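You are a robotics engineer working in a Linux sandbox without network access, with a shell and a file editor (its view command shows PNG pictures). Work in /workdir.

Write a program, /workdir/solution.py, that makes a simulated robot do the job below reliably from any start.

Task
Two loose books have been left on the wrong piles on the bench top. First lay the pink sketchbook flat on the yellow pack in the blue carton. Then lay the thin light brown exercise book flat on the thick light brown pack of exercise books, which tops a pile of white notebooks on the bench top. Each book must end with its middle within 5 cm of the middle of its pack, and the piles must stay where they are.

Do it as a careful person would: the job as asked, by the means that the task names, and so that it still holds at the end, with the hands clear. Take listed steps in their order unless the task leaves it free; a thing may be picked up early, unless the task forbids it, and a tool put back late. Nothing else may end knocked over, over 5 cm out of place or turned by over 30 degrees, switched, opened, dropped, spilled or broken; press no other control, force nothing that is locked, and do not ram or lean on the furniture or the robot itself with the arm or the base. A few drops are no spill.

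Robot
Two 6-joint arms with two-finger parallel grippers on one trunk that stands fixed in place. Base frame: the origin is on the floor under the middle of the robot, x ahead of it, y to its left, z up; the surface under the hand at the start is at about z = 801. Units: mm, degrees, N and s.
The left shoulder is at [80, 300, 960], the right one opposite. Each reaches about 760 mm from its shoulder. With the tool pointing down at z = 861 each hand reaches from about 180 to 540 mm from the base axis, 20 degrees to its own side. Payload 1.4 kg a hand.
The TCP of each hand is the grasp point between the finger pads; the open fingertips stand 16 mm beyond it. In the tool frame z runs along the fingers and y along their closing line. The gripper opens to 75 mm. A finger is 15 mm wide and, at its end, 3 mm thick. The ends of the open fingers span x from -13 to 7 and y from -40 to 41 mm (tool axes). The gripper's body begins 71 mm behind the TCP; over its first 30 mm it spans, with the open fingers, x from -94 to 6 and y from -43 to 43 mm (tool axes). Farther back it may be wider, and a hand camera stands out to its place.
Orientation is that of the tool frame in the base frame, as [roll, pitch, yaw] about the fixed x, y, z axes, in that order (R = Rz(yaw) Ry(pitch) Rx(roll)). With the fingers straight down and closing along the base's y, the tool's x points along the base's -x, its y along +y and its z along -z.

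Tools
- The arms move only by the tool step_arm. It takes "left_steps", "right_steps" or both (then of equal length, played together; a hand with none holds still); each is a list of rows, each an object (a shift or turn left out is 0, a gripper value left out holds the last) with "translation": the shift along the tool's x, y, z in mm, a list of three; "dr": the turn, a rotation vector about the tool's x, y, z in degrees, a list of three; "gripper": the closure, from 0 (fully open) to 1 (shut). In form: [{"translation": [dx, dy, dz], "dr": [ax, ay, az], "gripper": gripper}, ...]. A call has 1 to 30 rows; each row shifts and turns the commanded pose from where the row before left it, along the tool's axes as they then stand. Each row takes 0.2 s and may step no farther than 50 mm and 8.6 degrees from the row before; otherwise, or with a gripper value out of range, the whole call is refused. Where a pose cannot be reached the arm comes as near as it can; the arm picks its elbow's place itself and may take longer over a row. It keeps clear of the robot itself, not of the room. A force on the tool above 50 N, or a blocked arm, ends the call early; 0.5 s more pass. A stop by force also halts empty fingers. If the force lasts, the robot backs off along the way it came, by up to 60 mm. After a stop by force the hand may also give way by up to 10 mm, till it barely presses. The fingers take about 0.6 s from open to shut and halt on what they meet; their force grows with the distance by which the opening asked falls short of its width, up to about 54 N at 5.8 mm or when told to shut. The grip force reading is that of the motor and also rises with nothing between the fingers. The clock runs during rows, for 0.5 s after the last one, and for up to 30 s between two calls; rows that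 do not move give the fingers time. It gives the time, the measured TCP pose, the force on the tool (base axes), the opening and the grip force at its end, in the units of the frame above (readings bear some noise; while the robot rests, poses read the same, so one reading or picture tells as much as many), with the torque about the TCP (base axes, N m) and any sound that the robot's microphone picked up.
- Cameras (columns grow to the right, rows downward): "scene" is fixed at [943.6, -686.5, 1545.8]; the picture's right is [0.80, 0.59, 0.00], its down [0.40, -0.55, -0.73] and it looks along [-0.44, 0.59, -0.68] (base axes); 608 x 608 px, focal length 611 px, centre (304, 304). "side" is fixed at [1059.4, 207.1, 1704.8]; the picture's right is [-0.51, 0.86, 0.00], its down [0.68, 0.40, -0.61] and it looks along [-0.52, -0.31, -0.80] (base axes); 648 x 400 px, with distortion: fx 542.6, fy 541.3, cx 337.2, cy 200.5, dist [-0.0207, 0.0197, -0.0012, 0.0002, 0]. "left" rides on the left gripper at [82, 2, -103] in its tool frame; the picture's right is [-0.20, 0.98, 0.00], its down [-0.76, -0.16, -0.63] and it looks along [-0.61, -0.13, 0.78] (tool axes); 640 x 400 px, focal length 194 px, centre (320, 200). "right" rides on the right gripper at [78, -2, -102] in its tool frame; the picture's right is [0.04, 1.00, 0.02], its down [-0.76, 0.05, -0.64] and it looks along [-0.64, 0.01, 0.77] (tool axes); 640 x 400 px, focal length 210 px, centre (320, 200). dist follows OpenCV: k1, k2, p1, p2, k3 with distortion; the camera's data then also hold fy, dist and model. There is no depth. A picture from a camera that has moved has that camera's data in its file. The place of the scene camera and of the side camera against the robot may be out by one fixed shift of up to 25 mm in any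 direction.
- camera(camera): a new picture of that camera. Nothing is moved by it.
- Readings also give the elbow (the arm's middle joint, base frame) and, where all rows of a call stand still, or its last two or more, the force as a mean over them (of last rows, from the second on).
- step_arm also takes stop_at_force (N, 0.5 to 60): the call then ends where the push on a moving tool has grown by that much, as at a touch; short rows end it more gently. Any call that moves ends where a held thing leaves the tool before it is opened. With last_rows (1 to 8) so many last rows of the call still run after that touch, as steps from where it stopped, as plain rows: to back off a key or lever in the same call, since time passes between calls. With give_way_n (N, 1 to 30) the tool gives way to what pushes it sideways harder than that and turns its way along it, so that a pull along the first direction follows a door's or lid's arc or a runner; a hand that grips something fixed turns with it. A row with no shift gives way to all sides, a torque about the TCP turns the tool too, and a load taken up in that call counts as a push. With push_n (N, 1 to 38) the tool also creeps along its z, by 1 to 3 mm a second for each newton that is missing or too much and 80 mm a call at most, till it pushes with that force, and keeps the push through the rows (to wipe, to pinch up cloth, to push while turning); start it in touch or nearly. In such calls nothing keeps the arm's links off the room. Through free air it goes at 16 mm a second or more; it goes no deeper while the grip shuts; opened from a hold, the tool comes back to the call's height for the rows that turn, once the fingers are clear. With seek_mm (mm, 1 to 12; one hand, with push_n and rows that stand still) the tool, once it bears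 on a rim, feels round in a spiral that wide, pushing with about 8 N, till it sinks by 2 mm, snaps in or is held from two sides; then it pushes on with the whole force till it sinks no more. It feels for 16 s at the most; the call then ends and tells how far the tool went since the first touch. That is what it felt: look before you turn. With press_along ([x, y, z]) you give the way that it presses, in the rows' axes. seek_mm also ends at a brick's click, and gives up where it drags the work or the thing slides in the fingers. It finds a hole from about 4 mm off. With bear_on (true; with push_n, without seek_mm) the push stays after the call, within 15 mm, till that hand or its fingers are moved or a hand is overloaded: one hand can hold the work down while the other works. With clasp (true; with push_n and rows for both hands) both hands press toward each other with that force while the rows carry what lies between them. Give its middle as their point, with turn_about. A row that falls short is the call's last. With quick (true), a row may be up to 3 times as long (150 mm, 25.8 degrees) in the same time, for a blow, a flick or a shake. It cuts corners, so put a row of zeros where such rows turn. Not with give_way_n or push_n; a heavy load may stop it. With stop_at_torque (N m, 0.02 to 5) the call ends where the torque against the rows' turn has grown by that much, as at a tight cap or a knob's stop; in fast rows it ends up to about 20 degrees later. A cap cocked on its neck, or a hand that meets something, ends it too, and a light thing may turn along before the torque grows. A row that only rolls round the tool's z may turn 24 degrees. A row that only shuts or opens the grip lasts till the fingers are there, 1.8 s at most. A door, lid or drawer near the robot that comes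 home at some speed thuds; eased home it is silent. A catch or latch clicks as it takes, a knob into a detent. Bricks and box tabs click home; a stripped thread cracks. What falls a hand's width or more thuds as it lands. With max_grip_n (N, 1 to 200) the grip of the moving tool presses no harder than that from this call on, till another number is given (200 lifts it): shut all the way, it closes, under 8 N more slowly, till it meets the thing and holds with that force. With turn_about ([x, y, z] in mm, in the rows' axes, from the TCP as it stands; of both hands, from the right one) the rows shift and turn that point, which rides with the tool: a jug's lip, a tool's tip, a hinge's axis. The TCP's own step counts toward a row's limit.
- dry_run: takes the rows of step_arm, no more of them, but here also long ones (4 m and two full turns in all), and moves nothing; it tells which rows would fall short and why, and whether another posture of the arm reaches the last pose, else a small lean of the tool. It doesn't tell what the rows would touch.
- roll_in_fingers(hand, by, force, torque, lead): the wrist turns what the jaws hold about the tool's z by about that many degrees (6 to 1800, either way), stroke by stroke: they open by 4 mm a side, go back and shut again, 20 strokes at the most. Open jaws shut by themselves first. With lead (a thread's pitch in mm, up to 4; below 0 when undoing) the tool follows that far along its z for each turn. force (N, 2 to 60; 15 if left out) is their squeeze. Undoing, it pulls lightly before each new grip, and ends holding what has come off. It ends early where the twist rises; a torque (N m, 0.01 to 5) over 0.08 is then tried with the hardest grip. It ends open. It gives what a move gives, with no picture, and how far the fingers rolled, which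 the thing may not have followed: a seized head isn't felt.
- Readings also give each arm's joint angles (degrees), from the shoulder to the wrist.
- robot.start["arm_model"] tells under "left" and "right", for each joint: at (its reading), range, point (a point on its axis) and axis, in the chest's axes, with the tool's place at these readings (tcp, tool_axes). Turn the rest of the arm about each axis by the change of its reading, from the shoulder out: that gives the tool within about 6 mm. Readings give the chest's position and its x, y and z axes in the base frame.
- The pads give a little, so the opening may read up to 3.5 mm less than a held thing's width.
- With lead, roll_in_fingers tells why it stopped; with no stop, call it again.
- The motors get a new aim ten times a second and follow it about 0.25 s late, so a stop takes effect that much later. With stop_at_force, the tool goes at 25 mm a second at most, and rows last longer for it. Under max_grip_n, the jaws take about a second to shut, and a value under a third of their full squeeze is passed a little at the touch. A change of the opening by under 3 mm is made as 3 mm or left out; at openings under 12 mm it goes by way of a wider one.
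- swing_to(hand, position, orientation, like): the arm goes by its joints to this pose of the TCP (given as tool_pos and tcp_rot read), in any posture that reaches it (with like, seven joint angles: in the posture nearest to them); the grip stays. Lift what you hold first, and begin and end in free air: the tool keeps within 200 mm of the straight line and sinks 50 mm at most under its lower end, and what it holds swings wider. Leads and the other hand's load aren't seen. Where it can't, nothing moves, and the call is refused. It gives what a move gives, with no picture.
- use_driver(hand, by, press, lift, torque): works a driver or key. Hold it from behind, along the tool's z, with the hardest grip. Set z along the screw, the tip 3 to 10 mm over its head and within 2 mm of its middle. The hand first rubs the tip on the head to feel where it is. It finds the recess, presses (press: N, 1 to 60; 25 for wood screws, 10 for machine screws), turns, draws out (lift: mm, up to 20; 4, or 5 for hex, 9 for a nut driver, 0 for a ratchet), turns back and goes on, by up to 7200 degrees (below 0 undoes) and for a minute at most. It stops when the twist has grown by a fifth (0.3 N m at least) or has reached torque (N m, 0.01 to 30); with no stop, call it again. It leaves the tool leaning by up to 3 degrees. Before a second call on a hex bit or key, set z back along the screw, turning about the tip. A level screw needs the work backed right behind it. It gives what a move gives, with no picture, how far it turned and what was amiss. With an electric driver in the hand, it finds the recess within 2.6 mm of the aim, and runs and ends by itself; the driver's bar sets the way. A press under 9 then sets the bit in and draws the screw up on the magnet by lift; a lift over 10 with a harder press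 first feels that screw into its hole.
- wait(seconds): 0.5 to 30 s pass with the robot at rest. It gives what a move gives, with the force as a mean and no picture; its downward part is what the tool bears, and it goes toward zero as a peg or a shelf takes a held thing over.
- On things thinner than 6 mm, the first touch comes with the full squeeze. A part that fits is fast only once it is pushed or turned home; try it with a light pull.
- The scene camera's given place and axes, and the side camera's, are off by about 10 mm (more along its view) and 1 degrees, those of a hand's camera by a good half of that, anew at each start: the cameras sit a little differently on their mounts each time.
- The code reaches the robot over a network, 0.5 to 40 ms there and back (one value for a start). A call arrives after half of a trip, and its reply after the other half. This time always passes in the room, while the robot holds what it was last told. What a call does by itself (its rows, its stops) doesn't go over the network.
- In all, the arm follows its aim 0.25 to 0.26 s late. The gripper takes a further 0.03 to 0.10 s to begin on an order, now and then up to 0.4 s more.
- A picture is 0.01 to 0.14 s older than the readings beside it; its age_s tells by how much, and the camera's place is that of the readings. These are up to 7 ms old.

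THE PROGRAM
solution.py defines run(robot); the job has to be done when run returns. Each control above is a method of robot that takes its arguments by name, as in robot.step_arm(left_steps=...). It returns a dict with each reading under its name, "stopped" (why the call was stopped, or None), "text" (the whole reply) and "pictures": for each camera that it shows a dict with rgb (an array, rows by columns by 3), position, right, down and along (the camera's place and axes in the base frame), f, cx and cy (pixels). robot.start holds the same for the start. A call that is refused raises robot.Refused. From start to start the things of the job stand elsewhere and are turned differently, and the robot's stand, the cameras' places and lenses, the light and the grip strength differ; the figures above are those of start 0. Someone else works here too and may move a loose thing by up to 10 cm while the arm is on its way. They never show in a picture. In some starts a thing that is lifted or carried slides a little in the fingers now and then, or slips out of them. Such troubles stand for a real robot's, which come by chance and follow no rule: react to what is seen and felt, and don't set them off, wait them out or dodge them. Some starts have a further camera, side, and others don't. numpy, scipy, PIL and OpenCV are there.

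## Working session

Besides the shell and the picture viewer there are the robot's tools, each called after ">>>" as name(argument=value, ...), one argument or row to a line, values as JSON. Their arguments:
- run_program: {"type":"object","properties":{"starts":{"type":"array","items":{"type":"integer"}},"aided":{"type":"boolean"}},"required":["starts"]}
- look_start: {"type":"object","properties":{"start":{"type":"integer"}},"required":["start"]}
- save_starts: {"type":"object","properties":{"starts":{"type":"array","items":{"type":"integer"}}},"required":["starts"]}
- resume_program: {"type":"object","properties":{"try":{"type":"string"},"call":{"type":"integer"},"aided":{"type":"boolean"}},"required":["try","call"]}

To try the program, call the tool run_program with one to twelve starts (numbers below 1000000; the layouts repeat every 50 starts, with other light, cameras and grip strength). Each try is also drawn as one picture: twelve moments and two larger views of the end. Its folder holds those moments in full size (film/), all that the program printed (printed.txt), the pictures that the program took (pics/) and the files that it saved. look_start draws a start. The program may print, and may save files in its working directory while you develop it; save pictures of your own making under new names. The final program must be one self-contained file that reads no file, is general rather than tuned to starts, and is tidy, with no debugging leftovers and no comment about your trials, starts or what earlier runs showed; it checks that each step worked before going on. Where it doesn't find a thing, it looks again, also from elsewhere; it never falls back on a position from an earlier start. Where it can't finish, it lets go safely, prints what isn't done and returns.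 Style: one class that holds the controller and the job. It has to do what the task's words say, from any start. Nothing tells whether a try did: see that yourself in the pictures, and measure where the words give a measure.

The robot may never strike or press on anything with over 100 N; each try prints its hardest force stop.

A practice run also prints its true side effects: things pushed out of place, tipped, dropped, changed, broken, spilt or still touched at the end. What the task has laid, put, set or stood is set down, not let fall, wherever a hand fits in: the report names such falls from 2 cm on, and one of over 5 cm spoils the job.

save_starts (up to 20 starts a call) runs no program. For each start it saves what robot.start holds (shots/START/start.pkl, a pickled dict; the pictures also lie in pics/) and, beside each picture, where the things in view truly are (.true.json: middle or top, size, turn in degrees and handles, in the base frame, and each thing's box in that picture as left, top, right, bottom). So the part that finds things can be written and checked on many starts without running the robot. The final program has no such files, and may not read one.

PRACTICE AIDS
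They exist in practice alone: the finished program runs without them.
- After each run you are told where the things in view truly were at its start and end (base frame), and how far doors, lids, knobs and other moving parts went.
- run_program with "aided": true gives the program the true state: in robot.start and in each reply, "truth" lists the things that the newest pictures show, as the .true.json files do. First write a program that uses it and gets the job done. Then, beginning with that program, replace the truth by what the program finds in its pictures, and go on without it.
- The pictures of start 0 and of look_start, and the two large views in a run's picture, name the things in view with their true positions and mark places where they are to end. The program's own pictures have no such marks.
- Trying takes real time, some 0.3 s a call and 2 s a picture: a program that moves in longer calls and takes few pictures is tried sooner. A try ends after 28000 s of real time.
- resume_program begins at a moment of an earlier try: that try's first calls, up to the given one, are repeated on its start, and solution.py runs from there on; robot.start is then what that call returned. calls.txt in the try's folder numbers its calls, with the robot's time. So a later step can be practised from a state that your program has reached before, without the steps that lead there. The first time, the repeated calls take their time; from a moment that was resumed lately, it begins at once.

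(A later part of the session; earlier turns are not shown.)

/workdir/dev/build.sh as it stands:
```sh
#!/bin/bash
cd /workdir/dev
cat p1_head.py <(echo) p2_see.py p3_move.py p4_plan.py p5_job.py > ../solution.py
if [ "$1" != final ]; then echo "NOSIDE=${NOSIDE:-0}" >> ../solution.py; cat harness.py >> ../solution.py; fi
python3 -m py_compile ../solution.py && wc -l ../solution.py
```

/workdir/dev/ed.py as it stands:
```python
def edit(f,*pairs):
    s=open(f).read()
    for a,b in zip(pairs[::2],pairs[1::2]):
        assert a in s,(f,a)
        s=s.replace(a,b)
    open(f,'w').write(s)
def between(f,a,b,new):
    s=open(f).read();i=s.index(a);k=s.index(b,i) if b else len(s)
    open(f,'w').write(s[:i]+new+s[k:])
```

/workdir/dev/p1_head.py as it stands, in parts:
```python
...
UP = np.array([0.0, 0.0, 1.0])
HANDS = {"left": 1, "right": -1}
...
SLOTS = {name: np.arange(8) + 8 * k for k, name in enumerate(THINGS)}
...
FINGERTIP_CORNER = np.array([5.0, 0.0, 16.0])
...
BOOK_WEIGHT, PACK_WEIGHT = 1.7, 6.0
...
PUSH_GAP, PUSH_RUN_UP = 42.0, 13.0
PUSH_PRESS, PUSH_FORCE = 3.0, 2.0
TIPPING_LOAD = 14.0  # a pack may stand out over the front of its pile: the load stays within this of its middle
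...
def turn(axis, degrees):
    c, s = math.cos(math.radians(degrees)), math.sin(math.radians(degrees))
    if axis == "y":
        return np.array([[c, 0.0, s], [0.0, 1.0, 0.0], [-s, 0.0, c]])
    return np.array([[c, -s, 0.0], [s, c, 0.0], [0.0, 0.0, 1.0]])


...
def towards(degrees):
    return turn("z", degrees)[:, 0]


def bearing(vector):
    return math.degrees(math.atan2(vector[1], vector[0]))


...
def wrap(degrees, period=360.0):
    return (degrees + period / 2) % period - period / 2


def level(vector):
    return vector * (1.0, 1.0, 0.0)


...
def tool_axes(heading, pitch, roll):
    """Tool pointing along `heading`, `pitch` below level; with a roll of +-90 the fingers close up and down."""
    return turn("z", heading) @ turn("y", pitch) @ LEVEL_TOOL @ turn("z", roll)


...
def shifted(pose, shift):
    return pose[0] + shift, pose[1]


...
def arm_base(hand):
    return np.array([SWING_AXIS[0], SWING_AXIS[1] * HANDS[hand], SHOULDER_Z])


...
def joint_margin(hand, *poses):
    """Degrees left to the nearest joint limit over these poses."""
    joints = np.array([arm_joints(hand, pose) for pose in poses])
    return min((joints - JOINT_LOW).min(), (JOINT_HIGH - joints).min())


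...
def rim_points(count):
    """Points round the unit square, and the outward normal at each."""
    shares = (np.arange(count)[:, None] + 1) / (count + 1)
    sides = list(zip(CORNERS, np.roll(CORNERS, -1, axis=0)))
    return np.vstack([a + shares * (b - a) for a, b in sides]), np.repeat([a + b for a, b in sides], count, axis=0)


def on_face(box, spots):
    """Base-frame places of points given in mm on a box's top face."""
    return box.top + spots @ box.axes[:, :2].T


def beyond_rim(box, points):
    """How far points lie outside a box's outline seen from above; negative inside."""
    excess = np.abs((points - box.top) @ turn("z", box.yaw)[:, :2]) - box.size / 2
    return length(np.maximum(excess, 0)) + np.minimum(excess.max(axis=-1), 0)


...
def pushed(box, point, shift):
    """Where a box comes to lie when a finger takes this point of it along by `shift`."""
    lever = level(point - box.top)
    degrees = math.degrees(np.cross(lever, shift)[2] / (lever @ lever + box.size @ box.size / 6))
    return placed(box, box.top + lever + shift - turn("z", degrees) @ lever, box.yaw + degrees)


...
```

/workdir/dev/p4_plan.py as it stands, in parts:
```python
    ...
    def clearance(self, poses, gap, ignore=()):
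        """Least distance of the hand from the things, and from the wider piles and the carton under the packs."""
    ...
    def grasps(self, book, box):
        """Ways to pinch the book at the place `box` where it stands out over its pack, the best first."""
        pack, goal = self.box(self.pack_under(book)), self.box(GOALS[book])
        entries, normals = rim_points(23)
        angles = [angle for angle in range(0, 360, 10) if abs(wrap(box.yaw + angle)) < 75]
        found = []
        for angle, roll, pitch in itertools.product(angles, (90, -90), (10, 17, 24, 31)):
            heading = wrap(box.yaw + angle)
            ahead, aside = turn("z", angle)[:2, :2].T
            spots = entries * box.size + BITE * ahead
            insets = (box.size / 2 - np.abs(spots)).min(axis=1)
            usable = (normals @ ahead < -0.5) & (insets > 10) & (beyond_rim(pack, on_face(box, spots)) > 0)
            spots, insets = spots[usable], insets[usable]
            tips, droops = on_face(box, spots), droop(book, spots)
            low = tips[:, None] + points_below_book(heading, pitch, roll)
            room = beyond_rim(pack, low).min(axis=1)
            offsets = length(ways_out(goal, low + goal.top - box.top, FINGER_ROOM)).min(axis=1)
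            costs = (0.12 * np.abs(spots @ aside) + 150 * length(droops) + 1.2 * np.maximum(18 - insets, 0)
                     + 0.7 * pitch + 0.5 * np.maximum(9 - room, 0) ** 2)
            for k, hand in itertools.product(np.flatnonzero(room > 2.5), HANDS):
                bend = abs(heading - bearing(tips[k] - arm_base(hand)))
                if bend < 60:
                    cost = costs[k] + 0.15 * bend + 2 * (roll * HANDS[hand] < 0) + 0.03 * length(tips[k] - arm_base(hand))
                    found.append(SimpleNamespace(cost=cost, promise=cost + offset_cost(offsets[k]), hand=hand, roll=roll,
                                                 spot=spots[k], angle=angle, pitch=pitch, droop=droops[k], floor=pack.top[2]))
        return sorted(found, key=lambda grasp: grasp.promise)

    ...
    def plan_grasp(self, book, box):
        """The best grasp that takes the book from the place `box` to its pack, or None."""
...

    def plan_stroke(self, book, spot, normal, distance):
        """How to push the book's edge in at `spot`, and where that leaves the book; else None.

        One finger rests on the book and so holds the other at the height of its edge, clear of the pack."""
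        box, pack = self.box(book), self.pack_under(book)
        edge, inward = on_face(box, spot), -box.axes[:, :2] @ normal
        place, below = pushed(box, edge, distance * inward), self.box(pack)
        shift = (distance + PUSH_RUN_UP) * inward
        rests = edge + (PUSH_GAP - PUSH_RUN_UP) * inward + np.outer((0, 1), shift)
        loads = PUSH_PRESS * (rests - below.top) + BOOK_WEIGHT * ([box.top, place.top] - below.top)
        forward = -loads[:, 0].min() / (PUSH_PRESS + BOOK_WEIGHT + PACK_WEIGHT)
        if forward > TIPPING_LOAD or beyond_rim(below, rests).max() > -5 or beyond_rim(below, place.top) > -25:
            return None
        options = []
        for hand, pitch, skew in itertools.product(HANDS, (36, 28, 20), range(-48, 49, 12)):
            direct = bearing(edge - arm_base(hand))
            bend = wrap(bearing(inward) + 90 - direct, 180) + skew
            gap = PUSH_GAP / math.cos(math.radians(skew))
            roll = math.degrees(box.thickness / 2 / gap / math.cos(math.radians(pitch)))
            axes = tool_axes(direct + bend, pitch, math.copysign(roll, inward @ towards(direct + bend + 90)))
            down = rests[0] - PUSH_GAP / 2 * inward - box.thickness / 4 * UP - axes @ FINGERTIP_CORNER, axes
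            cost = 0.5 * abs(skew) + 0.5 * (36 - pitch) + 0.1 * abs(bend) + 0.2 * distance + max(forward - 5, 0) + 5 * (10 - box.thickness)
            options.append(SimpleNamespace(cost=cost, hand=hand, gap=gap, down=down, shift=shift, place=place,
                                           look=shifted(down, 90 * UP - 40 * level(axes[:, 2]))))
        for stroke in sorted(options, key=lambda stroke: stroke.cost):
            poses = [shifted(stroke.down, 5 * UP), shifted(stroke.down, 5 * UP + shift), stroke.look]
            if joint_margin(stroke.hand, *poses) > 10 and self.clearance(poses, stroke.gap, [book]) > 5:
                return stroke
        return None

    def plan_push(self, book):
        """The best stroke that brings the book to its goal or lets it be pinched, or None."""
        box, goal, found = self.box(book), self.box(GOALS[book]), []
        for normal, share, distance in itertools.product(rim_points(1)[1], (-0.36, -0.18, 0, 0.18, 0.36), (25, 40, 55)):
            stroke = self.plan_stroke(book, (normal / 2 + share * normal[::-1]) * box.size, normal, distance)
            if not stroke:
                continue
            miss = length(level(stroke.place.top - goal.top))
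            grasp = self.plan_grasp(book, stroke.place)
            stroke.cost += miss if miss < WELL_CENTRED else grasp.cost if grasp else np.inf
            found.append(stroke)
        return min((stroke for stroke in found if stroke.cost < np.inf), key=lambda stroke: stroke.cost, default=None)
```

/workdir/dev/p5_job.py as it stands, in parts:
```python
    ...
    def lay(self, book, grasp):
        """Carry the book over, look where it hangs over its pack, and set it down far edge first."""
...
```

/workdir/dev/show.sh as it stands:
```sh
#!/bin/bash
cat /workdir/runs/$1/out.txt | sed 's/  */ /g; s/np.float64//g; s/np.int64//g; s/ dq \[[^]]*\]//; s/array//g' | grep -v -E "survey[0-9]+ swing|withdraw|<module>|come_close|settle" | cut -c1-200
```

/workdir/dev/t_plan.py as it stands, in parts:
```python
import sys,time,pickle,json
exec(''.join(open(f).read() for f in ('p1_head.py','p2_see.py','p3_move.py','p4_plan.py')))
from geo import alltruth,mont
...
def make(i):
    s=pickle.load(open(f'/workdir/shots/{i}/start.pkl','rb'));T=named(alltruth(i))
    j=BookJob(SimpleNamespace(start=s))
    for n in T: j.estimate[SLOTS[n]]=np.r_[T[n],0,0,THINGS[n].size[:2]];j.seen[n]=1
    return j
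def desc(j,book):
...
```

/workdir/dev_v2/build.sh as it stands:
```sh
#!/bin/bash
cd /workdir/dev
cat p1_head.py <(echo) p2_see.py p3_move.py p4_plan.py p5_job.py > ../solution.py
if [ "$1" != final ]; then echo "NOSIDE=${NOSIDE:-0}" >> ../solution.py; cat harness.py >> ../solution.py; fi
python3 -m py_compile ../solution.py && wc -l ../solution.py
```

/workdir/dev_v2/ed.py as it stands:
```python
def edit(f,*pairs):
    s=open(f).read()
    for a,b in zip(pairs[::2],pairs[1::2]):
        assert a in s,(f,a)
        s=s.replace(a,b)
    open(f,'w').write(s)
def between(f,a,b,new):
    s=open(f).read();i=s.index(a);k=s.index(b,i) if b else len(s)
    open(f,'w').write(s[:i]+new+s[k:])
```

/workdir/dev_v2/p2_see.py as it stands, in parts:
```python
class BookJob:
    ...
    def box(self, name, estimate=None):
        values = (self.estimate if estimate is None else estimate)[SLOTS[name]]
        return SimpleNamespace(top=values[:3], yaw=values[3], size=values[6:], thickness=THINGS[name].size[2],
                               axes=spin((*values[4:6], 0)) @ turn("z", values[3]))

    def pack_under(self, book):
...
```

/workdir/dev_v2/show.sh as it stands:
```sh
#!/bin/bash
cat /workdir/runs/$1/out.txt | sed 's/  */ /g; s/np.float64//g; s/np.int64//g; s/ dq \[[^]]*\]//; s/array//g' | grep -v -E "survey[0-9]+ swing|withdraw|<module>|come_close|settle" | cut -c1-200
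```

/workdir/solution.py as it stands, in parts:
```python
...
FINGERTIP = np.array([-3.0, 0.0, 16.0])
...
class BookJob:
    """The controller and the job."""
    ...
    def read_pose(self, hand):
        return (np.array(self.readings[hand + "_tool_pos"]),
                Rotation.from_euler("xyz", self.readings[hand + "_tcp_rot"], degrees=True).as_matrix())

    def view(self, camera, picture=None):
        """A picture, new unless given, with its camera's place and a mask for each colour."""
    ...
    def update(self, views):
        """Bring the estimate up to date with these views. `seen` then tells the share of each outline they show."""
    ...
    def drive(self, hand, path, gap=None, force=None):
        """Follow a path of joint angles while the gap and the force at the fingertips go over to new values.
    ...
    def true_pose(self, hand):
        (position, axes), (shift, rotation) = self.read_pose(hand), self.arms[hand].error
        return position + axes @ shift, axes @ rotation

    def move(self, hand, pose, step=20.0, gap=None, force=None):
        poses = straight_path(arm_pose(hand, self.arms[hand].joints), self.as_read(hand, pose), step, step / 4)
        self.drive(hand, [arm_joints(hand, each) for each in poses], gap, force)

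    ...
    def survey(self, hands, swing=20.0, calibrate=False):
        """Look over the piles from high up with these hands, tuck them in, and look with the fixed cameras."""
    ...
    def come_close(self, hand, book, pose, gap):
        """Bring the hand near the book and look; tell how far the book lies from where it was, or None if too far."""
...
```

```bash
cd /workdir/dev && for s in 22 11 6; do echo == $s; ./show.sh 013_start$s | sed -n '/ACT push/,/ACT lay/p' | grep -E "T sk|T br|PLAN|ACT push|push|pinch9" | cut -c1-150; done; for s in 22 7 6; do echo == $s; ./show.sh 013_start$s | sed -n '/PLAN ex/,$p' | grep -E "T ex|T br|PLAN|GRASP|lay|let_go" | cut -c1-130; done
```

```text
== 22
ACT push sketchbook ('right', ([-22.6, 30.5, 0. ]), ([691.2, -57.5, 927.3]), 37, 28, ([712.1, 65.7, 917.7]), 122)
 #20 push892 move673 r tip [706.2 -46.7 963.2] err [1.9 1.5 4.7] gap 41.0
 #21 push893 move673 r tip [702.8 -48.3 928.4] err [ -1.3 -0. -10.7] gap 41.0
 #25 push895 move673 r tip [706.3 -48.1 925.6] err [1.9 0.1 2. ] gap 41.0
 #26 put_right987 push896 r tip [703.7 -47.2 924. ] err [-0.5 1. 0.6] gap 41.0
 T sketchbook [715. 59. 917.5 123. 0. ]
 #27 push897 move673 r tip [682.6 -18. 925.5] err [ 0.9 -0.3 1.9] gap 41.2
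 #28 put_right987 push898 r tip [684.1 -19.5 926.8] err [ 2.2 -1.7 3.2] gap 41.0
 #29 push899 move673 r tip [685.9 -24.1 959.1] err [-0.3 -0.3 0.6] gap 41.0
PLAN sketchbook {'cost': (52.1), 'promise': (46.7), 'hand': 'left', 'roll': (90), 'spot': ([57.2, 79.7]), 'angle': (240), 'pitch': (10)}
 #45 pinch933 move673 l tip [554.3 61.5 918.2] err [-1.1 0.3 -3.1] gap 49.2
 #46 pinch935 move673 l tip [579. 62.1 921.6] err [0.5 0.1 0.1] gap 49.2
 T sketchbook [718. 60. 917.5 124. 0. ]
 T brown pack [695. 13. 908. 128. 0.]
 #47 pinch935 move673 l tip [618.5 59. 921.3] err [-1.9 -4.7 -0.1] gap 49.2
 T sketchbook [719. 60. 934.5 124. 11. ]
 #50 pinch937 move673 l tip [621.2 65.3 953.7] err [ 0.9 1.4 -8.3] gap 8.7
 #51 pinch938 grip678 l tip [621.1 65.3 953.8] err [ 0.8 1.4 -8.2] gap 8.7
== 11
ACT push sketchbook ('right', ([-33.7, 17.5, 0. ]), ([ 674.9, -127.4, 928.8]), 27, 36, ([643.5, -13.5, 917.6]), 148)
 #20 push892 move673 r tip [ 685. -123.1 956. ] err [-2.1 -1. -1.5] gap 53.0
 #21 push893 move673 r tip [ 686.2 -122.6 937.2] err [-0.9 -0.5 -1.4] gap 53.0
 #22 push895 move673 r tip [ 687.8 -121.3 924.9] err [0.6 0.7 2.1] gap 53.0
 #23 put_right987 push896 r tip [ 687.6 -120.7 923.1] err [0.4 1.3 0.4] gap 53.0
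 T sketchbook [650. -14. 914.5 143. 0. ]
 #24 push897 move673 r tip [ 652.6 -101.5 923.8] err [-0.8 2.6 1.1] gap 53.0
 #25 put_right987 push898 r tip [ 654.2 -104. 925.7] err [0.7 0.3 2.8] gap 53.0
 #26 push899 move673 r tip [ 662. -107.4 964.3] err [1.6 0.4 6.4] gap 53.0
PLAN sketchbook {'cost': (42.6), 'promise': (55.3), 'hand': 'right', 'roll': (-90), 'spot': ([57. , 79.4]), 'angle': (240), 'pitch': (10)}
 #42 pinch933 move673 r tip [496. -65.2 917. ] err [-2.6 0.5 -4.5] gap 47.6
 #43 pinch935 move673 r tip [520.5 -54.7 921.5] err [ 0.5 2. -0.3] gap 47.6
 #44 pinch935 move673 r tip [559.2 -37.5 922.4] err [0.5 2.9 0.6] gap 47.6
 T sketchbook [647. -13. 932.5 144. 11. ]
 #46 pinch937 move673 r tip [558.5 -40.9 952.9] err [ 0.2 -0.4 -8.9] gap 8.8
 #47 pinch938 grip678 r tip [558.5 -40.9 952.8] err [ 0.2 -0.4 -9. ] gap 8.8
== 6
ACT push sketchbook ('left', ([-20.2, -49. , 0. ]), ([690. , 200.1, 932.5]), -22, 36, ([698.4, 83.4, 921.4]), 72)
 #20 push892 move673 l tip [705.7 194.5 960.8] err [ 0.6 0.9 -0.4] gap 42.1
 #21 push893 move673 l tip [704.3 193.8 942.5] err [-0.8 0.2 0.5] gap 42.1
 #22 push895 move673 l tip [706.3 192.6 929.2] err [ 1.1 -1. 3. ] gap 42.1
 #23 put_right987 push896 l tip [706.6 191.4 927.6] err [ 1.4 -2.1 1.3] gap 42.1
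 T sketchbook [701. 75. 923.5 71. 0. ]
 #24 push897 move673 l tip [682.8 136.9 927.4] err [-2.1 -7.4 1.1] gap 42.1
 #25 put_right987 push898 l tip [685.6 142.6 928.7] err [ 0.6 -2. 2.3] gap 42.1
 #26 push899 move673 l tip [690.6 152.4 968.2] err [ 1.5 -2. 6.8] gap 42.1
PLAN sketchbook {'cost': (51.4), 'promise': (59.1), 'hand': 'left', 'roll': (90), 'spot': ([-52.4, 77.1]), 'angle': (280), 'pitch': (10)}
 #42 pinch933 move673 l tip [549.5 59.6 918.7] err [-1.3 -0.7 -4.3] gap 47.2
 #43 pinch935 move673 l tip [575.5 54.9 924.3] err [ 1.9 -2.1 1. ] gap 47.2
 #49 pinch935 move673 l tip [617.2 49.2 924.5] err [ 2. -2. 1.3] gap 47.2
 T sketchbook [702. 74. 936.5 71. 12. ]
 #54 pinch937 move673 l tip [614.3 51. 949.3] err [-0.2 -0.1 -8.2] gap 8.6
 #55 pinch938 grip678 l tip [614.4 51. 949.1] err [-0.1 -0.1 -8.4] gap 8.6
== 22
PLAN exercise book {'cost': (59.7), 'promise': (57.1), 'hand': 'right', 'roll': (-90), 'spot': ([34.8, 70.3]), 'angle': (280), 'pi
 T exercise book [ 702. -253. 926. -85. 14.]
GRASP [35.1 69.3] -80 [-2.9 -5.8]
ACT lay exercise book 
 T exercise book [ 704. -252. 977. -85. 8.]
 #94 lay954 move673 r tip [ 630.8 -225.7 987.4] err [ 0.4 0.5 11.7] gap 5.3
 T exercise book [ 702. -252. 972. -85. 9.]
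GRASP [33.2 69.4] -80 [-0.3 -3.3]
 T exercise book [ 702. -252. 964. -85. 9.]
 #100 lay954 move673 r tip [ 629.3 -225.8 973.3] err [-1.1 0.4 8.4] gap 5.3
 T exercise book [ 702. -252. 951. -85. 10.]
GRASP [33.4 69.4] -80 [-0.1 -3.5]
 T exercise book [670. 27. 955. -95. 9.]
 #106 lay954 move673 r tip [596.6 66.1 967.5] err [-0.5 1.4 2. ] gap 5.3
GRASP [32.7 77.6] -81 [-0.3 -2.6]
 T exercise book [684. 26. 929. -95. 9.]
 #111 lay962 move673 r tip [612.3 62.9 941.4] err [0.8 0.8 2.2] gap 5.3
 T exercise book [684. 27. 914. -96. 0.]
 #112 let_go922 move673 r tip [614.6 63.2 920.7] err [ 2. 0.9 -0. ] gap 48.5
 #113 let_go925 move673 r tip [548.7 56.3 916.8] err [ 0.9 -1.1 -3.7] gap 48.5
== 7
PLAN exercise book {'cost': (77.8), 'promise': (77.2), 'hand': 'right', 'roll': (-90), 'spot': ([-64.4, 72.4]), 'angle': (300), 'p
 T exercise book [ 614. -344. 958. -95. 20.]
GRASP [68.4 61.5] -149 [ 10.1 -11.3]
ACT lay exercise book 
 T exercise book [ 619. -344. 952. -96. 15.]
 #72 lay954 move673 r tip [ 542.4 -392.6 987.3] err [-0. 0.7 3.4] gap 5.0
GRASP [70.6 61.4] -149 [-3.2 -5.9]
 T exercise book [665. -94. 963. -76. 15.]
 #77 lay954 move673 r tip [ 609.9 -157.9 1002. ] err [ 2.2 0.8 10.3] gap 5.0
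 T exercise book [663. -93. 950. -75. 17.]
GRASP [-58.2 71.6] -59 [ 6.3 -6.2]
 T exercise book [678. -80. 942. -76. 16.]
 #83 lay962 move673 r tip [ 623.2 -143.8 982.9] err [2.4 0.3 7.2] gap 5.0
 T exercise book [676. -79. 913. -77. 0.]
 #84 let_go922 move673 r tip [ 619.2 -144.4 919.6] err [-1. 0.1 -6.3] gap 47.9
 #85 let_go925 move673 r tip [ 572.8 -189.1 921.5] err [-1.1 1. -4.4] gap 47.9
== 6
PLAN exercise book {'cost': (56.9), 'promise': (59.1), 'hand': 'right', 'roll': (-90), 'spot': ([-44.9, 71.2]), 'angle': (290), 'p
 T exercise book [ 632. -143. 941. -92. 18.]
GRASP [-43.2 70.7] -70 [ 4.6 -7.3]
ACT lay exercise book 
 T exercise book [ 632. -144. 980. -93. 15.]
 #97 lay954 move673 r tip [ 562.3 -178.2 996.8] err [-2.1 -0.7 5.7] gap 5.0
GRASP [-41.9 70.3] -70 [ 9.4 -3.8]
 T exercise book [650. 101. 986. -63. 15.]
 #102 lay954 move673 r tip [ 605.4 38.4 1004.2] err [ 0.6 0.4 12.1] gap 5.0
 T exercise book [649. 101. 972. -63. 17.]
GRASP [-42.4 70.7] -70 [10.7 -3.8]
 T exercise book [666. 115. 958. -63. 16.]
 #108 lay962 move673 r tip [621.5 52.6 977.9] err [3.1 0.1 7.3] gap 5.0
 T exercise book [663. 114. 920. -66. 0.]
 #109 let_go922 move673 r tip [617.1 50.6 913.9] err [-0.8 -1.4 -7. ] gap 48.2
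 #110 let_go925 move673 r tip [571.5 4.2 915. ] err [-1.6 -0.7 -5.9] gap 48.2
```

```bash
cd /workdir/dev && python3 - <<'E'
from ed import *
edit('p4_plan.py','0.5 * np.maximum(9 - room, 0) ** 2','0.4 * np.maximum(12 - room, 0) ** 2')
E
cat > t_push.py <<'E'
from t_plan import *
for i in map(int,sys.argv[1:]):
    j=make(i);book='sketchbook';box=j.box(book);print(i,j.box('brown pack').top,box.top,box.yaw,j.box('yellow pack').top)
    for normal, share, distance in itertools.product(rim_points(1)[1], (-0.36, -0.18, 0, 0.18, 0.36), (25, 40, 55)):
        s=j.plan_stroke(book, (normal / 2 + share * normal[::-1]) * box.size, normal, distance)
        if s:
            g=j.plan_grasp(book,s.place)
            print(normal,share,distance,s.hand,round(bearing(s.shift)),round(s.cost),len(j.grasps(book,s.place)),g and (round(g.cost),round(g.lay.cost),g.hand,g.spot,g.pitch))
E
python3 t_push.py 16
```

```text
16 [672. -54. 900.] [715. -71. 910.] 57.0 [571. 182. 938.]
[0. 1.] -0.36 25 right -33 14 159 None
[0. 1.] -0.36 40 right -33 17 197 None
[0. 1.] -0.18 25 right -33 13 166 (106, 9, 'right', array([-60., -85.]), 24)
[0. 1.] 0 25 right -33 13 171 (104, 10, 'right', array([-60., -85.]), 24)
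[-1.  0.] -0.36 25 left 57 18 178 None
[-1.  0.] -0.36 40 right 57 28 286 None
[-1.  0.] -0.36 55 right 57 31 413 None
[-1.  0.] -0.18 25 right 57 25 173 None
[-1.  0.] -0.18 40 right 57 32 293 None
[-1.  0.] 0 25 right 57 34 278 None
[-1.  0.] 0 40 right 57 37 421 None
[-1.  0.] 0.18 25 right 57 38 248 None
```

```bash
cd /workdir/dev && cat > /tmp/d.py <<'E'
import sys;sys.path.insert(0,'/workdir/dev')
from t_plan import *
j=make(16);book='sketchbook';box=j.box(book)
print(j.box('yellow pack').yaw)
normal=np.array([1.,0]);spot=(normal/2+0.36*normal[::-1])*box.size
edge,inward=on_face(box,spot),-box.axes[:,:2]@normal;print(edge,inward)
for hand,pitch,skew in itertools.product(HANDS,(44,36,28),range(0,49,12)):
    direct = bearing(edge - arm_base(hand));bend = wrap(bearing(inward) + 90 - direct, 180) + skew
    axes=tool_axes(direct+bend,pitch,-7);down=edge+8*inward-axes@FINGERTIP_CORNER,axes
    poses=[shifted(down,5*UP),shifted(down,5*UP+53*inward),shifted(down,90*UP-40*level(axes[:,2]))]
    print(hand,pitch,skew,[round(joint_margin(hand,p)) for p in poses],[round(j.clearance([p],50,[book])) for p in poses])
E
python3 /tmp/d.py
```

```text
-83.0
[695.  31. 910.] [-1. -1.  0.]
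left 44 0 [-4, -4, -4] [-17, 11, 56]
left 44 12 [-4, -4, -4] [1, 12, 56]
left 44 24 [-4, -4, -4] [11, 12, 56]
left 44 36 [-4, -4, -4] [14, 12, 65]
left 44 48 [-4, -4, -4] [14, 12, 70]
left 36 0 [5, 19, -2] [-28, -6, 36]
left 36 12 [12, 20, 11] [-9, 4, 36]
left 36 24 [4, 11, -4] [-2, 12, 36]
left 36 36 [-4, -4, -4] [9, 11, 64]
left 36 48 [-4, -4, -4] [-6, 12, 72]
left 28 0 [36, 42, 39] [-35, -21, 17]
left 28 12 [39, 42, 42] [-26, -1, 17]
left 28 24 [36, 38, 38] [-8, 10, 28]
left 28 36 [26, 26, 25] [-1, 3, 57]
left 28 48 [-4, -4, -4] [-19, 10, 55]
right 44 0 [-4, -4, -4] [-17, 11, 56]
right 44 12 [-4, -4, -4] [1, 12, 56]
right 44 24 [-4, -4, -4] [11, 12, 56]
right 44 36 [-4, -4, -4] [14, 12, 65]
right 44 48 [-4, -4, -4] [14, 12, 70]
right 36 0 [-4, -4, -4] [-28, -6, 36]
right 36 12 [-4, -4, -4] [-9, 4, 36]
right 36 24 [-4, -4, -4] [-2, 12, 36]
right 36 36 [-4, 22, -4] [9, 11, 64]
right 36 48 [-4, 31, -4] [-6, 12, 72]
right 28 0 [-4, -4, -4] [-35, -21, 17]
right 28 12 [-4, -4, -4] [-26, -1, 17]
right 28 24 [-4, 29, -4] [-8, 10, 28]
right 28 36 [-4, 43, -4] [-1, 3, 57]
right 28 48 [18, 49, 23] [-19, 10, 55]
```

```bash
cd /workdir/dev && python3 - <<'E'
from ed import *
between('p4_plan.py','    def plan_stroke','    def plan_push','''    def plan_stroke(self, book, spot, normal, distance):
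        """How to push the book's edge in at `spot`, and where that leaves the book; else None.

        One finger rests on the book and so holds the other at the height of its edge, clear of the pack."""
        box, pack = self.box(book), self.box(self.pack_under(book))
        edge, inward = on_face(box, spot), -box.axes[:, :2] @ normal
        place, shift = pushed(box, edge, distance * inward), (distance + PUSH_RUN_UP) * inward
        if beyond_rim(pack, place.top) > -25:
            return None
        outer = edge - PUSH_RUN_UP * inward - box.thickness / 2 * UP
        options = []
        for hand, skew in itertools.product(HANDS, range(-48, 49, 8)):
            direct = bearing(edge - arm_base(hand))
            bend = wrap(bearing(inward) + 90 - direct, 180) + skew
            across, gap = turn("z", skew) @ inward, PUSH_GAP / math.cos(math.radians(skew))
            inner = outer + gap * across + box.thickness / 2 * UP + np.outer((0, 1), shift)
            loads = PUSH_PRESS * (inner - pack.top) + BOOK_WEIGHT * ([box.top, place.top] - pack.top)
            forward = -loads[:, 0].min() / (PUSH_PRESS + BOOK_WEIGHT + PACK_WEIGHT)
            if forward > TIPPING_LOAD or beyond_rim(pack, inner).max() > -5 or beyond_rim(box, inner[0]) > -14:
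                continue
            for pitch in range(20, 41, 4):
                roll = math.degrees(box.thickness / 2 / gap / math.cos(math.radians(pitch)))
                axes = tool_axes(direct + bend, pitch, math.copysign(roll, across @ towards(direct + bend + 90)))
                down = (outer + inner[0]) / 2 - axes @ FINGERTIP_CORNER, axes
                cost = (0.4 * abs(skew) + 0.5 * abs(pitch - 36) + 0.1 * abs(bend) + 0.2 * distance + max(forward - 5, 0)
                        + 5 * (10 - box.thickness))
                options.append(SimpleNamespace(cost=cost, hand=hand, gap=gap, down=down, shift=shift, place=place,
                                               look=shifted(down, 80 * UP - 55 * level(axes[:, 2]))))
        for stroke in sorted(options, key=lambda stroke: stroke.cost):
            poses = [shifted(stroke.down, 12 * UP), shifted(stroke.down, 12 * UP + shift), stroke.look]
            if (all(joint_margin(stroke.hand, pose) > 10 for pose in poses)
                    and self.clearance([shifted(pose, -7 * UP) for pose in poses], stroke.gap, [book]) > 5):
                return stroke
        return None

''')
edit('p4_plan.py','(-0.36, -0.18, 0, 0.18, 0.36)','(-0.41, -0.3, -0.15, 0, 0.15, 0.3, 0.41)')
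E
cat > t_cover.py <<'E'
from t_plan import *
import multiprocessing as mp
def one(a):
    i,k=a;j=make(i);rng=np.random.default_rng(i*100+k)
    oh=-100+200*(k+rng.random())/N
    b=j.box('brown pack');s=j.box('sketchbook');d=oh-bearing(s.top-b.top)
    j.estimate[SLOTS['sketchbook'][:3]]=b.top+turn('z',d)@(s.top-b.top)
    for n in('sketchbook','brown pack'): j.estimate[SLOTS[n][3]]+=d
    r,L=desc(j,'sketchbook')
    return i,round(oh),b.top[:2].astype(int),(j.box('yellow pack').top-b.top)[:2].astype(int),r
N=int(sys.argv[1])
with mp.Pool(2) as p: R=p.map(one,[(i,k) for i in range(40) for k in range(N)],chunksize=2)
import re
cs=[]
for r in R:
    m=re.match(r'\[-?\d+>(\d+)|(\d+)',r[4]);c=int(m.group(1) or m.group(2)) if m else 999;cs.append(c)
    if c>95:print(*r)
print(len(R),np.percentile(cs,[10,50,75,90]))
E
export OMP_NUM_THREADS=1 OPENBLAS_NUM_THREADS=1; time python3 t_cover.py 6
```

```text
0 -50 [ 696 -133] [-83 289] NONE 1.2s
0 -25 [ 696 -133] [-83 289] NONE 1.1s
1 -35 [694 -46] [-88 267] [-1>128 r -45/25 sk-8 p28 r-2] 109 r- [-59 -76] hd-7 lv-95 p31 lay3/12 o7 1s
1 88 [694 -46] [-88 267] 125 r+ [ 59 -85] hd38 lv100 p31 lay88/12 o31 2s
3 -53 [657  -7] [-105  267] [-1>99 r -65/25 sk0 p32 r-2] 86 r+ [-52 -83] hd4 lv-96 p31 lay44/6 o19 2s
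3 91 [657  -7] [-105  267] 125 r+ [ 59 -85] hd39 lv100 p31 lay89/12 o31 3s
4 -44 [684 106] [-83 238] [-1>116 l -54/25 sk-40 p40 r-3] 87 r- [-54 -78] hd3 lv-95 p31 lay33/6 o30 2s
4 96 [684 106] [-83 238] NONE 1.7s
6 70 [666 125] [-57 283] [-1>120 l 59/25 sk0 p36 r3] 109 l- [ 59 -60] hd22 lv84 p31 lay-8/12 o21 2s
7 82 [677 -64] [-82 284] [126>119 r 72/25 sk8 p36 r2] 103 r+ [ 56 -65] hd24 lv87 p24 lay74/6 o41 4s
9 99 [612  17] [-105  253] [-1>129 r 88/25 sk0 p36 r3] 116 r+ [ 59 -60] hd51 lv84 p17 lay81/12 o44 4s
12 93 [641 -16] [-62 244] NONE 3.4s
13 100 [625 159] [-120  255] [-1>134 l 89/40 sk8 p40 r6] 113 l+ [ 54 -53] hd34 lv74 p10 lay54/12 o53 4s
14 78 [652 171] [-108  269] [-1>124 l 68/25 sk8 p40 r4] 108 l- [ 59 -60] hd32 lv84 p24 lay-8/12 o14 3s
16 95 [672 -54] [-101  236] NONE 3.0s
18 -45 [708  16] [-45 290] NONE 1.0s
18 78 [708  16] [-45 290] [-1>130 l 67/25 sk0 p36 r-2] 115 l- [ 56 -57] hd15 lv80 p31 lay-15/12 o17 2s
19 -43 [701 -21] [-77 279] NONE 1.2s
19 78 [701 -21] [-77 279] [-1>161 r 67/25 sk48 p32 r3] 129 r+ [ 62 -62] hd40 lv86 p24 lay90/12 o45 2s
20 -53 [689 -16] [-101  291] NONE 2.0s
20 91 [689 -16] [-101  291] [112>108 r 80/25 sk8 p28 r2] 88 r+ [ 56 -82] hd31 lv99 p24 lay81/12 o31 4s
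22 -42 [690  14] [-96 272] [-1>148 l -52/25 sk-48 p32 r-2] 115 r- [-59 -76] hd-14 lv-95 p31 lay6/12 o6 1s
22 82 [690  14] [-96 272] [-1>170 r 72/25 sk48 p28 r3] 136 r+ [ 62 -62] hd45 lv86 p24 lay85/12 o46 3s
24 -46 [670 -25] [-79 298] NONE 1.5s
24 74 [670 -25] [-79 298] [135>115 l 62/25 sk0 p28 r2] 101 l- [ 56 -57] hd14 lv80 p31 lay-6/12 o17 3s
25 -51 [661 -92] [-34 270] [-1>124 r -62/25 sk0 p36 r-2] 114 r- [-59 -76] hd-23 lv-95 p31 lay-3/12 o8 2s
26 97 [652 126] [-121  274] [106>99 l 86/25 sk-0 p36 r3] 87 l- [ 52 -58] hd19 lv73 p31 lay-11/6 o19 3s
27 -49 [622 137] [-26 259] [-1>103 l -59/25 sk0 p40 r-3] 87 l+ [-59 -85] hd-22 lv-100 p31 lay-2/12 o0 3s
29 -33 [684 -10] [-117  259] [-1>117 r -44/25 sk0 p28 r0] 101 r- [-56 -73] hd6 lv-93 p31 lay16/12 o5 1s
29 90 [684 -10] [-117  259] 126 r+ [ 59 -85] hd39 lv100 p24 lay89/12 o33 3s
30 -36 [713  85] [-105  253] NONE 0.8s
30 62 [713  85] [-105  253] NONE 1.0s
30 70 [713  85] [-105  253] NONE 1.1s
32 -65 [ 621 -102] [-81 296] NONE 3.5s
34 85 [658  82] [-85 266] NONE 2.6s
35 -53 [665   4] [-32 299] NONE 2.0s
36 -35 [782 -25] [-140  283] NONE 0.4s
36 -10 [782 -25] [-140  283] NONE 0.3s
36 55 [782 -25] [-140  283] NONE 0.3s
36 92 [782 -25] [-140  283] [-1>124 r 82/25 sk16 p20 r-2] 91 l- [ 54 -62] hd20 lv81 p24 lay-10/12 o14 1s
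37 76 [674  76] [-92 291] [-1>116 l 65/25 sk-0 p36 r2] 106 l- [ 56 -57] hd16 lv80 p31 lay-4/12 o17 3s
38 92 [637  19] [-64 270] [118>114 l 81/25 sk0 p36 r2] 102 r+ [ 56 -65] hd32 lv87 p24 lay82/6 o41 5s
240 [ 47.  68.  80. 128.]
real	5m19.837s
user	10m29.223s
sys	0m0.395s
```

```bash
cd /workdir/dev && cat exp1.py; ls /workdir/runs/013_start6/pics | head -12
```

```text
def exp_run(self):
    for hand in HANDS:
        (x, y, z), axes = self.read_pose(hand)
        self.move(hand, (np.array([min(x - 10, 300), y, max(z, 1000)]), axes), 30)
    self.survey(HANDS, calibrate=True)
    book='sketchbook';hand='left';home=self.box(book).top;first=True
    for roll,F,pitch in ((90,6,37),(90,6,43),(90,6,49),(90,6,56),(90,3,49),(90,12,49),(90,12,37),(-90,6,43),(65,6,43),(45,6,43),(110,6,50)):
        box,pack=self.box(book),self.box('brown pack')
        d=np.array([0,-1. if box.top[1]>home[1]-12 else 1.,0])
        start=box.top-d*0+(0,-15,0)
        down=tip_pose(start+3*UP,tool_axes(bearing(start-arm_base(hand)),pitch,roll))
        look=shifted(down,60*UP-90*level(down[1][:,2]))
        m=joint_margin(hand,down,shifted(down,30*d+15*UP))
        print('EXP',roll,F,pitch,d,'margin',m,self.clearance([shifted(down,12*UP)],0))
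        if m<3: continue
        if first:self.come_close(hand,book,look,0);first=False
        else:self.move(hand,look)
        press=-F*UP
        self.move(hand, shifted(down, 15 * UP));self.move(hand, down, 4)
        self.drive(hand, [self.arms[hand].joints] * 4, force=press);a=self.true_pose(hand)
        self.drive(hand, [self.arms[hand].joints] * 3, force=press + .4*F * d)
        self.move(hand, shifted(down, 30*d), 4);b=self.true_pose(hand)
        self.drive(hand, [self.arms[hand].joints] * 3, force=np.zeros(3))
        self.move(hand, shifted(down, 30*d + 15 * UP), 10)
        self.move(hand,shifted(look,30*UP));self.update([self.view('scene')])
        print('EXP   tip',b[0]+b[1]@FINGERTIP-a[0]-a[1]@FINGERTIP,'z',round((b[0]+b[1]@FINGERTIP-box.top)[2],1),'book',self.box(book).top-box.top,round(self.box(book).yaw-box.yaw))
BookJob.run=exp_run
000_left.json
000_left.png
000_right.json
000_right.png
000_scene.json
000_scene.png
000_side.json
000_side.png
004_left.json
004_left.png
008_right.json
008_right.png
```

```bash
cd /workdir/runs/013_start6 && python3 -c "
import cv2,glob,numpy as np
f=sorted(glob.glob('pics/*left.png'))
print(f)
ims=[cv2.resize(cv2.imread(x)[130:330,220:420],None,fx=4,fy=4,interpolation=cv2.INTER_CUBIC) for x in (f[2],f[4])]
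im=np.hstack(ims);im=(255*(im/255.)**0.55).astype('uint8')
cv2.imwrite('/workdir/dev/m.png',im)"
```

```text
['pics/000_left.png', 'pics/004_left.png', 'pics/018_left.png', 'pics/031_left.png', 'pics/040_left.png', 'pics/073_left.png']
```

View /workdir/dev/m.png

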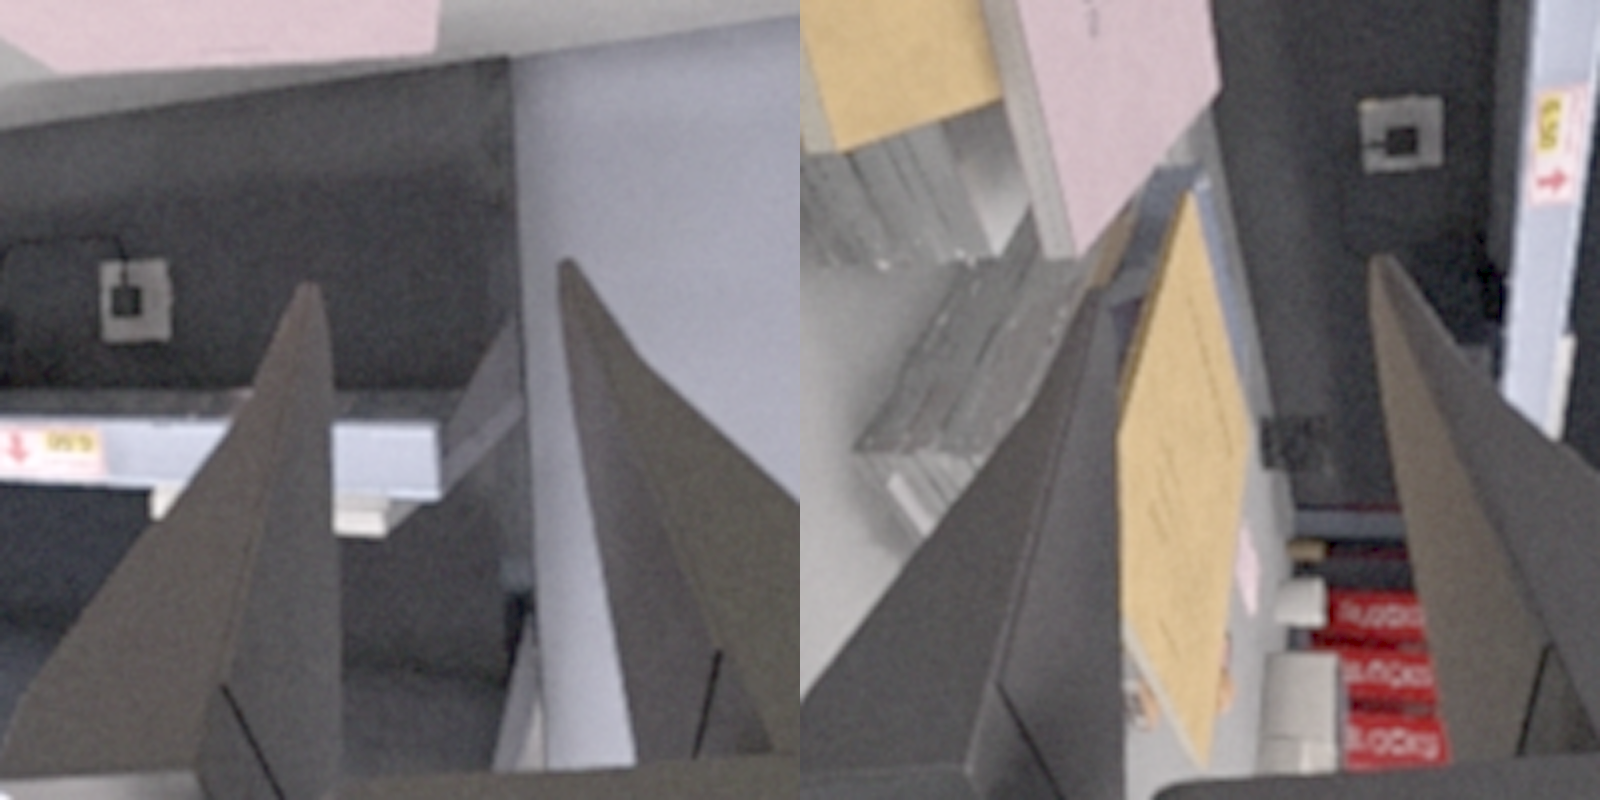

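```bash
cd /workdir/dev && cat > exp2.py <<'E'

def exp_run(self):
    for hand in HANDS:
        (x, y, z), axes = self.read_pose(hand)
        self.move(hand, (np.array([min(x - 10, 300), y, max(z, 1000)]), axes), 30)
    self.survey(HANDS, calibrate=True)
    book='sketchbook';hand='right';home=self.box(book).top;first=True
    for roll,F,pitch,gap in ((0,3,28,0),(0,6,28,0),(0,3,38,0),(0,6,38,0),(0,4,28,40),(0,4,38,40),(20,4,33,0),(0,10,28,0),(0,4,20,0),(0,4,46,0)):
        box,pack=self.box(book),self.box('brown pack')
        d=np.array([0,-1. if box.top[1]>home[1]-12 else 1.,0])
        start=np.r_[pack.top[0]-12,pack.top[1]+30+box.top[1]-home[1],box.top[2]]
        axes=tool_axes(bearing(start-arm_base(hand))-10,pitch,roll)
        down=start-axes@FINGERTIP_CORNER,axes
        look=shifted(down,80*UP-55*level(down[1][:,2]))
        m=joint_margin(hand,down,shifted(down,30*d+15*UP));c=self.clearance([shifted(down,12*UP),shifted(down,30*d+12*UP)],gap)
        print('EXP',roll,F,pitch,gap,d,'margin',round(m),round(c))
        if m<3 or c<3: continue
        if first:self.come_close(hand,book,look,gap);first=False
        else:self.move(hand,look,gap=gap)
        press=-F*UP
        self.move(hand, shifted(down, 15 * UP));self.move(hand, down, 4)
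        self.drive(hand, [self.arms[hand].joints] * 4, force=press);a=self.true_pose(hand)
        self.drive(hand, [self.arms[hand].joints] * 3, force=press + .4*F * d)
        self.move(hand, shifted(down, 30*d), 4);b=self.true_pose(hand)
        self.drive(hand, [self.arms[hand].joints] * 3, force=np.zeros(3))
        self.move(hand, shifted(down, 30*d + 15 * UP), 10)
        self.move(hand,shifted(look,30*UP));self.update([self.view('scene')])
        print('EXP   tip',b[0]+b[1]@FINGERTIP-a[0]-a[1]@FINGERTIP,'z',round((b[0]+b[1]@FINGERTIP_CORNER-box.top)[2],1),'book',self.box(book).top-box.top,round(self.box(book).yaw-box.yaw))
BookJob.run=exp_run
E
./build.sh; cat exp2.py >> ../solution.py
```

```text
1074 ../solution.py
```

>>> run_program(
  starts=[22,3],
  aided=true,
)

```text
start 22: the program ran to its end; ended at 81 s after 64 calls; force stops 0; side effects: none; picture: runs/014_start22/film.png
truly, at the start (base frame, mm): sketchbook middle [721.0, 47.0, 913.0], turned 127.0 degrees; small notebook pack of five middle [594.0, 286.0, 931.0], turned -86.0 degrees; exercise book middle [701.0, -254.0, 901.0], turned -85.0 degrees; exercise book pack of six middle [690.0, 14.0, 888.0], turned 127.0 degrees; small notebook pack of five middle [594.0, 286.0, 897.0], turned -87.0 degrees; display carton middle [591.0, 284.0, 849.0], turned -85.0 degrees; small notebook pack of five middle [596.0, 286.0, 859.0], turned -86.0 degrees; small notebook pack of five middle [593.0, 284.0, 821.0], turned 91.0 degrees; small notebook pack of five middle [746.0, -250.0, 883.0], turned -85.0 degrees; notebook pack of five middle [766.0, -248.0, 851.0], turned -85.0 degrees; notebook pack of five middle [766.0, -248.0, 816.0], turned -85.0 degrees; bench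 basket pull handle middle [652.0, 485.0, 1024.0], turned to -0.0 degrees (shut 0.0, open 140.0)
truly, at the end (base frame, mm): sketchbook middle [722.0, 48.0, 913.0], turned 127.0 degrees; small notebook pack of five middle [594.0, 286.0, 931.0], turned -86.0 degrees; exercise book middle [701.0, -254.0, 901.0], turned -85.0 degrees; exercise book pack of six middle [690.0, 14.0, 888.0], turned 127.0 degrees; notebook pack of five middle [747.0, 44.0, 851.0], turned 20.0 degrees; notebook pack of five middle [747.0, 44.0, 816.0], turned 20.0 degrees; small notebook pack of five middle [594.0, 286.0, 897.0], turned -87.0 degrees; small notebook pack of five middle [596.0, 286.0, 859.0], turned -86.0 degrees; small notebook pack of five middle [746.0, -250.0, 883.0], turned -85.0 degrees; display carton middle [591.0, 284.0, 849.0], turned -85.0 degrees; small notebook pack of five middle [593.0, 284.0, 821.0], turned 91.0 degrees; notebook pack of five middle [766.0, -248.0, 851.0], turned -85.0 degrees; notebook pack of five middle [766.0, -248.0, 816.0], turned -85.0 degrees; bench basket front left wheel middle [769.0, 346.0, 829.0], turned to 0.0 degrees (shut 0.0, open 360.0)
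truly, parts that move: bench basket pull handle turns from 0 (shut) to 140 (open) degrees: -0 at the start, -0 to -0 on the way, -0 at the end; bench basket front left wheel turns from 0 (shut) to 360 (open) degrees: 0 at the start, 0 to 0 on the way, 0 at the end
[None, None]

start 3: the program ran to its end; ended at 130 s after 104 calls; force stops 0; side effects: none; picture: runs/014_start3/film.png
truly, at the start (base frame, mm): sketchbook middle [631.0, 31.0, 919.0], turned -157.0 degrees; small notebook pack of five middle [552.0, 260.0, 937.0], turned -88.0 degrees; exercise book middle [635.0, -281.0, 907.0], turned -88.0 degrees; exercise book pack of six middle [657.0, -7.0, 894.0], turned -157.0 degrees; small notebook pack of five middle [552.0, 260.0, 903.0], turned -89.0 degrees; small notebook pack of five middle [555.0, 260.0, 865.0], turned -88.0 degrees; display carton middle [551.0, 262.0, 857.0], turned -88.0 degrees; small notebook pack of five middle [550.0, 259.0, 827.0], turned 89.0 degrees; small notebook pack of five middle [680.0, -279.0, 889.0], turned -88.0 degrees; notebook pack of five middle [700.0, -278.0, 857.0], turned -88.0 degrees; notebook pack of five middle [700.0, -278.0, 822.0], turned -88.0 degrees; rubber stamp middle [646.0, -569.0, 843.0], turned -43.0 degrees; bench basket pull handle middle [622.0, 459.0, 1030.0], turned to -0.0 degrees (shut 0.0, open 140.0); bench basket front left wheel middle [732.0, 315.0, 835.0], turned to 0.0 degrees (shut 0.0, open 360.0); notebook pack of five middle [692.0, 14.0, 857.0], turned 5.0 degrees; notebook pack of five middle [692.0, 14.0, 822.0], turned 5.0 degrees
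truly, at the end (base frame, mm): sketchbook middle [632.0, 31.0, 919.0], turned -157.0 degrees; small notebook pack of five middle [552.0, 260.0, 937.0], turned -88.0 degrees; exercise book middle [635.0, -281.0, 907.0], turned -88.0 degrees; exercise book pack of six middle [657.0, -7.0, 894.0], turned -157.0 degrees; notebook pack of five middle [692.0, 14.0, 857.0], turned 5.0 degrees; notebook pack of five middle [692.0, 14.0, 822.0], turned 5.0 degrees; small notebook pack of five middle [552.0, 260.0, 903.0], turned -89.0 degrees; small notebook pack of five middle [555.0, 260.0, 865.0], turned -88.0 degrees; small notebook pack of five middle [680.0, -279.0, 889.0], turned -88.0 degrees; display carton middle [551.0, 262.0, 857.0], turned -88.0 degrees; small notebook pack of five middle [550.0, 259.0, 827.0], turned 89.0 degrees; notebook pack of five middle [700.0, -278.0, 857.0], turned -88.0 degrees; notebook pack of five middle [700.0, -278.0, 822.0], turned -88.0 degrees; bench basket front left wheel middle [732.0, 315.0, 835.0], turned to 0.0 degrees (shut 0.0, open 360.0); bench basket pull handle middle [622.0, 459.0, 1030.0], turned to -0.0 degrees (shut 0.0, open 140.0)
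truly, parts that move: bench basket pull handle turns from 0 (shut) to 140 (open) degrees: -0 at the start, -0 to -0 on the way, -0 at the end; bench basket front left wheel turns from 0 (shut) to 360 (open) degrees: 0 at the start, 0 to 0 on the way, 0 at the end; bench basket front handle turns from 0 (shut) to 92 (open) degrees: -0 at the start, -0 to -0 on the way, -0 at the end
[None, None]
```

```bash
cd /workdir/runs; ls -d 01[4-9]*; for d in 014_start22 014_start3; do grep -E "EXP|T sk|Error" $d/out.txt; done
```

```text
014_start22
014_start3
      T sketchbook [721.   47.  917.5 127.    0. ]
EXP 0 3 28 0 [ 0. -1.  0.] margin 25 12
EXP   tip [  0.6 -40.5   0.5] z 2.0 book [ 0.7 -0.1  1.5] 0
EXP 0 6 28 0 [ 0. -1.  0.] margin 24 12
EXP   tip [  4.5 -51.6  -0.6] z -1.9 book [ 0.4  0.2 -0. ] 0
EXP 0 3 38 0 [ 0. -1.  0.] margin -4 12
EXP 0 6 38 0 [ 0. -1.  0.] margin -4 12
EXP 0 4 28 40 [ 0. -1.  0.] margin 24 12
EXP   tip [  5.3 -43.4   0.5] z -0.1 book [-0.1 -0.3 -0. ] 0
EXP 0 4 38 40 [ 0. -1.  0.] margin -4 12
EXP 20 4 33 0 [ 0. -1.  0.] margin 8 9
EXP   tip [  8.1 -41.7  -0.4] z 0.4 book [ 0.6  0.4 -0. ] 0
EXP 0 10 28 0 [ 0. -1.  0.] margin 24 12
EXP   tip [  9.4 -66.   -0.9] z -5.6 book [-0.1 -0.1 -0. ] 0
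EXP 0 4 20 0 [ 0. -1.  0.] margin 43 1
EXP 0 4 46 0 [ 0. -1.  0.] margin -4 12
      T sketchbook [ 631.    31.   923.5 -157.     0. ]
EXP 0 3 28 0 [ 0. -1.  0.] margin 47 12
EXP   tip [  4.1 -40.7   0.4] z 2.4 book [ 0.1 -0.6  1.2] 0
EXP 0 6 28 0 [ 0. -1.  0.] margin 47 12
EXP   tip [  6.6 -49.3   0.3] z -0.3 book [ 0.3 -0.  -0.1] 0
EXP 0 3 38 0 [ 0. -1.  0.] margin 19 12
EXP   tip [  2.6 -40.   -1.2] z 1.0 book [ 0.2  0.  -0.1] 0
EXP 0 6 38 0 [ 0. -1.  0.] margin 19 12
EXP   tip [  5.7 -50.4  -1.2] z -0.8 book [ 0.1 -0.  -0.1] 0
EXP 0 4 28 40 [ 0. -1.  0.] margin 46 12
EXP   tip [  3.5 -42.7   0.3] z 1.0 book [ 0.  -0.1 -0. ] 0
EXP 0 4 38 40 [ 0. -1.  0.] margin 19 12
EXP   tip [  4.2 -40.5  -1.3] z 0.3 book [ 0.1 -0.  -0. ] 0
EXP 20 4 33 0 [ 0. -1.  0.] margin 39 11
EXP   tip [  4.2 -42.8   0.4] z 1.7 book [ 0.  -0.1 -0. ] 0
EXP 0 10 28 0 [ 0. -1.  0.] margin 46 12
EXP   tip [ 10.5 -64.9  -0.3] z -3.9 book [ 0.1  0.1 -0. ] 0
EXP 0 4 20 0 [ 0. -1.  0.] margin 59 8
EXP   tip [  4.8 -42.3   0.4] z 1.1 book [ 0.1 -0.1 -0. ] 0
EXP 0 4 46 0 [ 0. -1.  0.] margin -4 12
```

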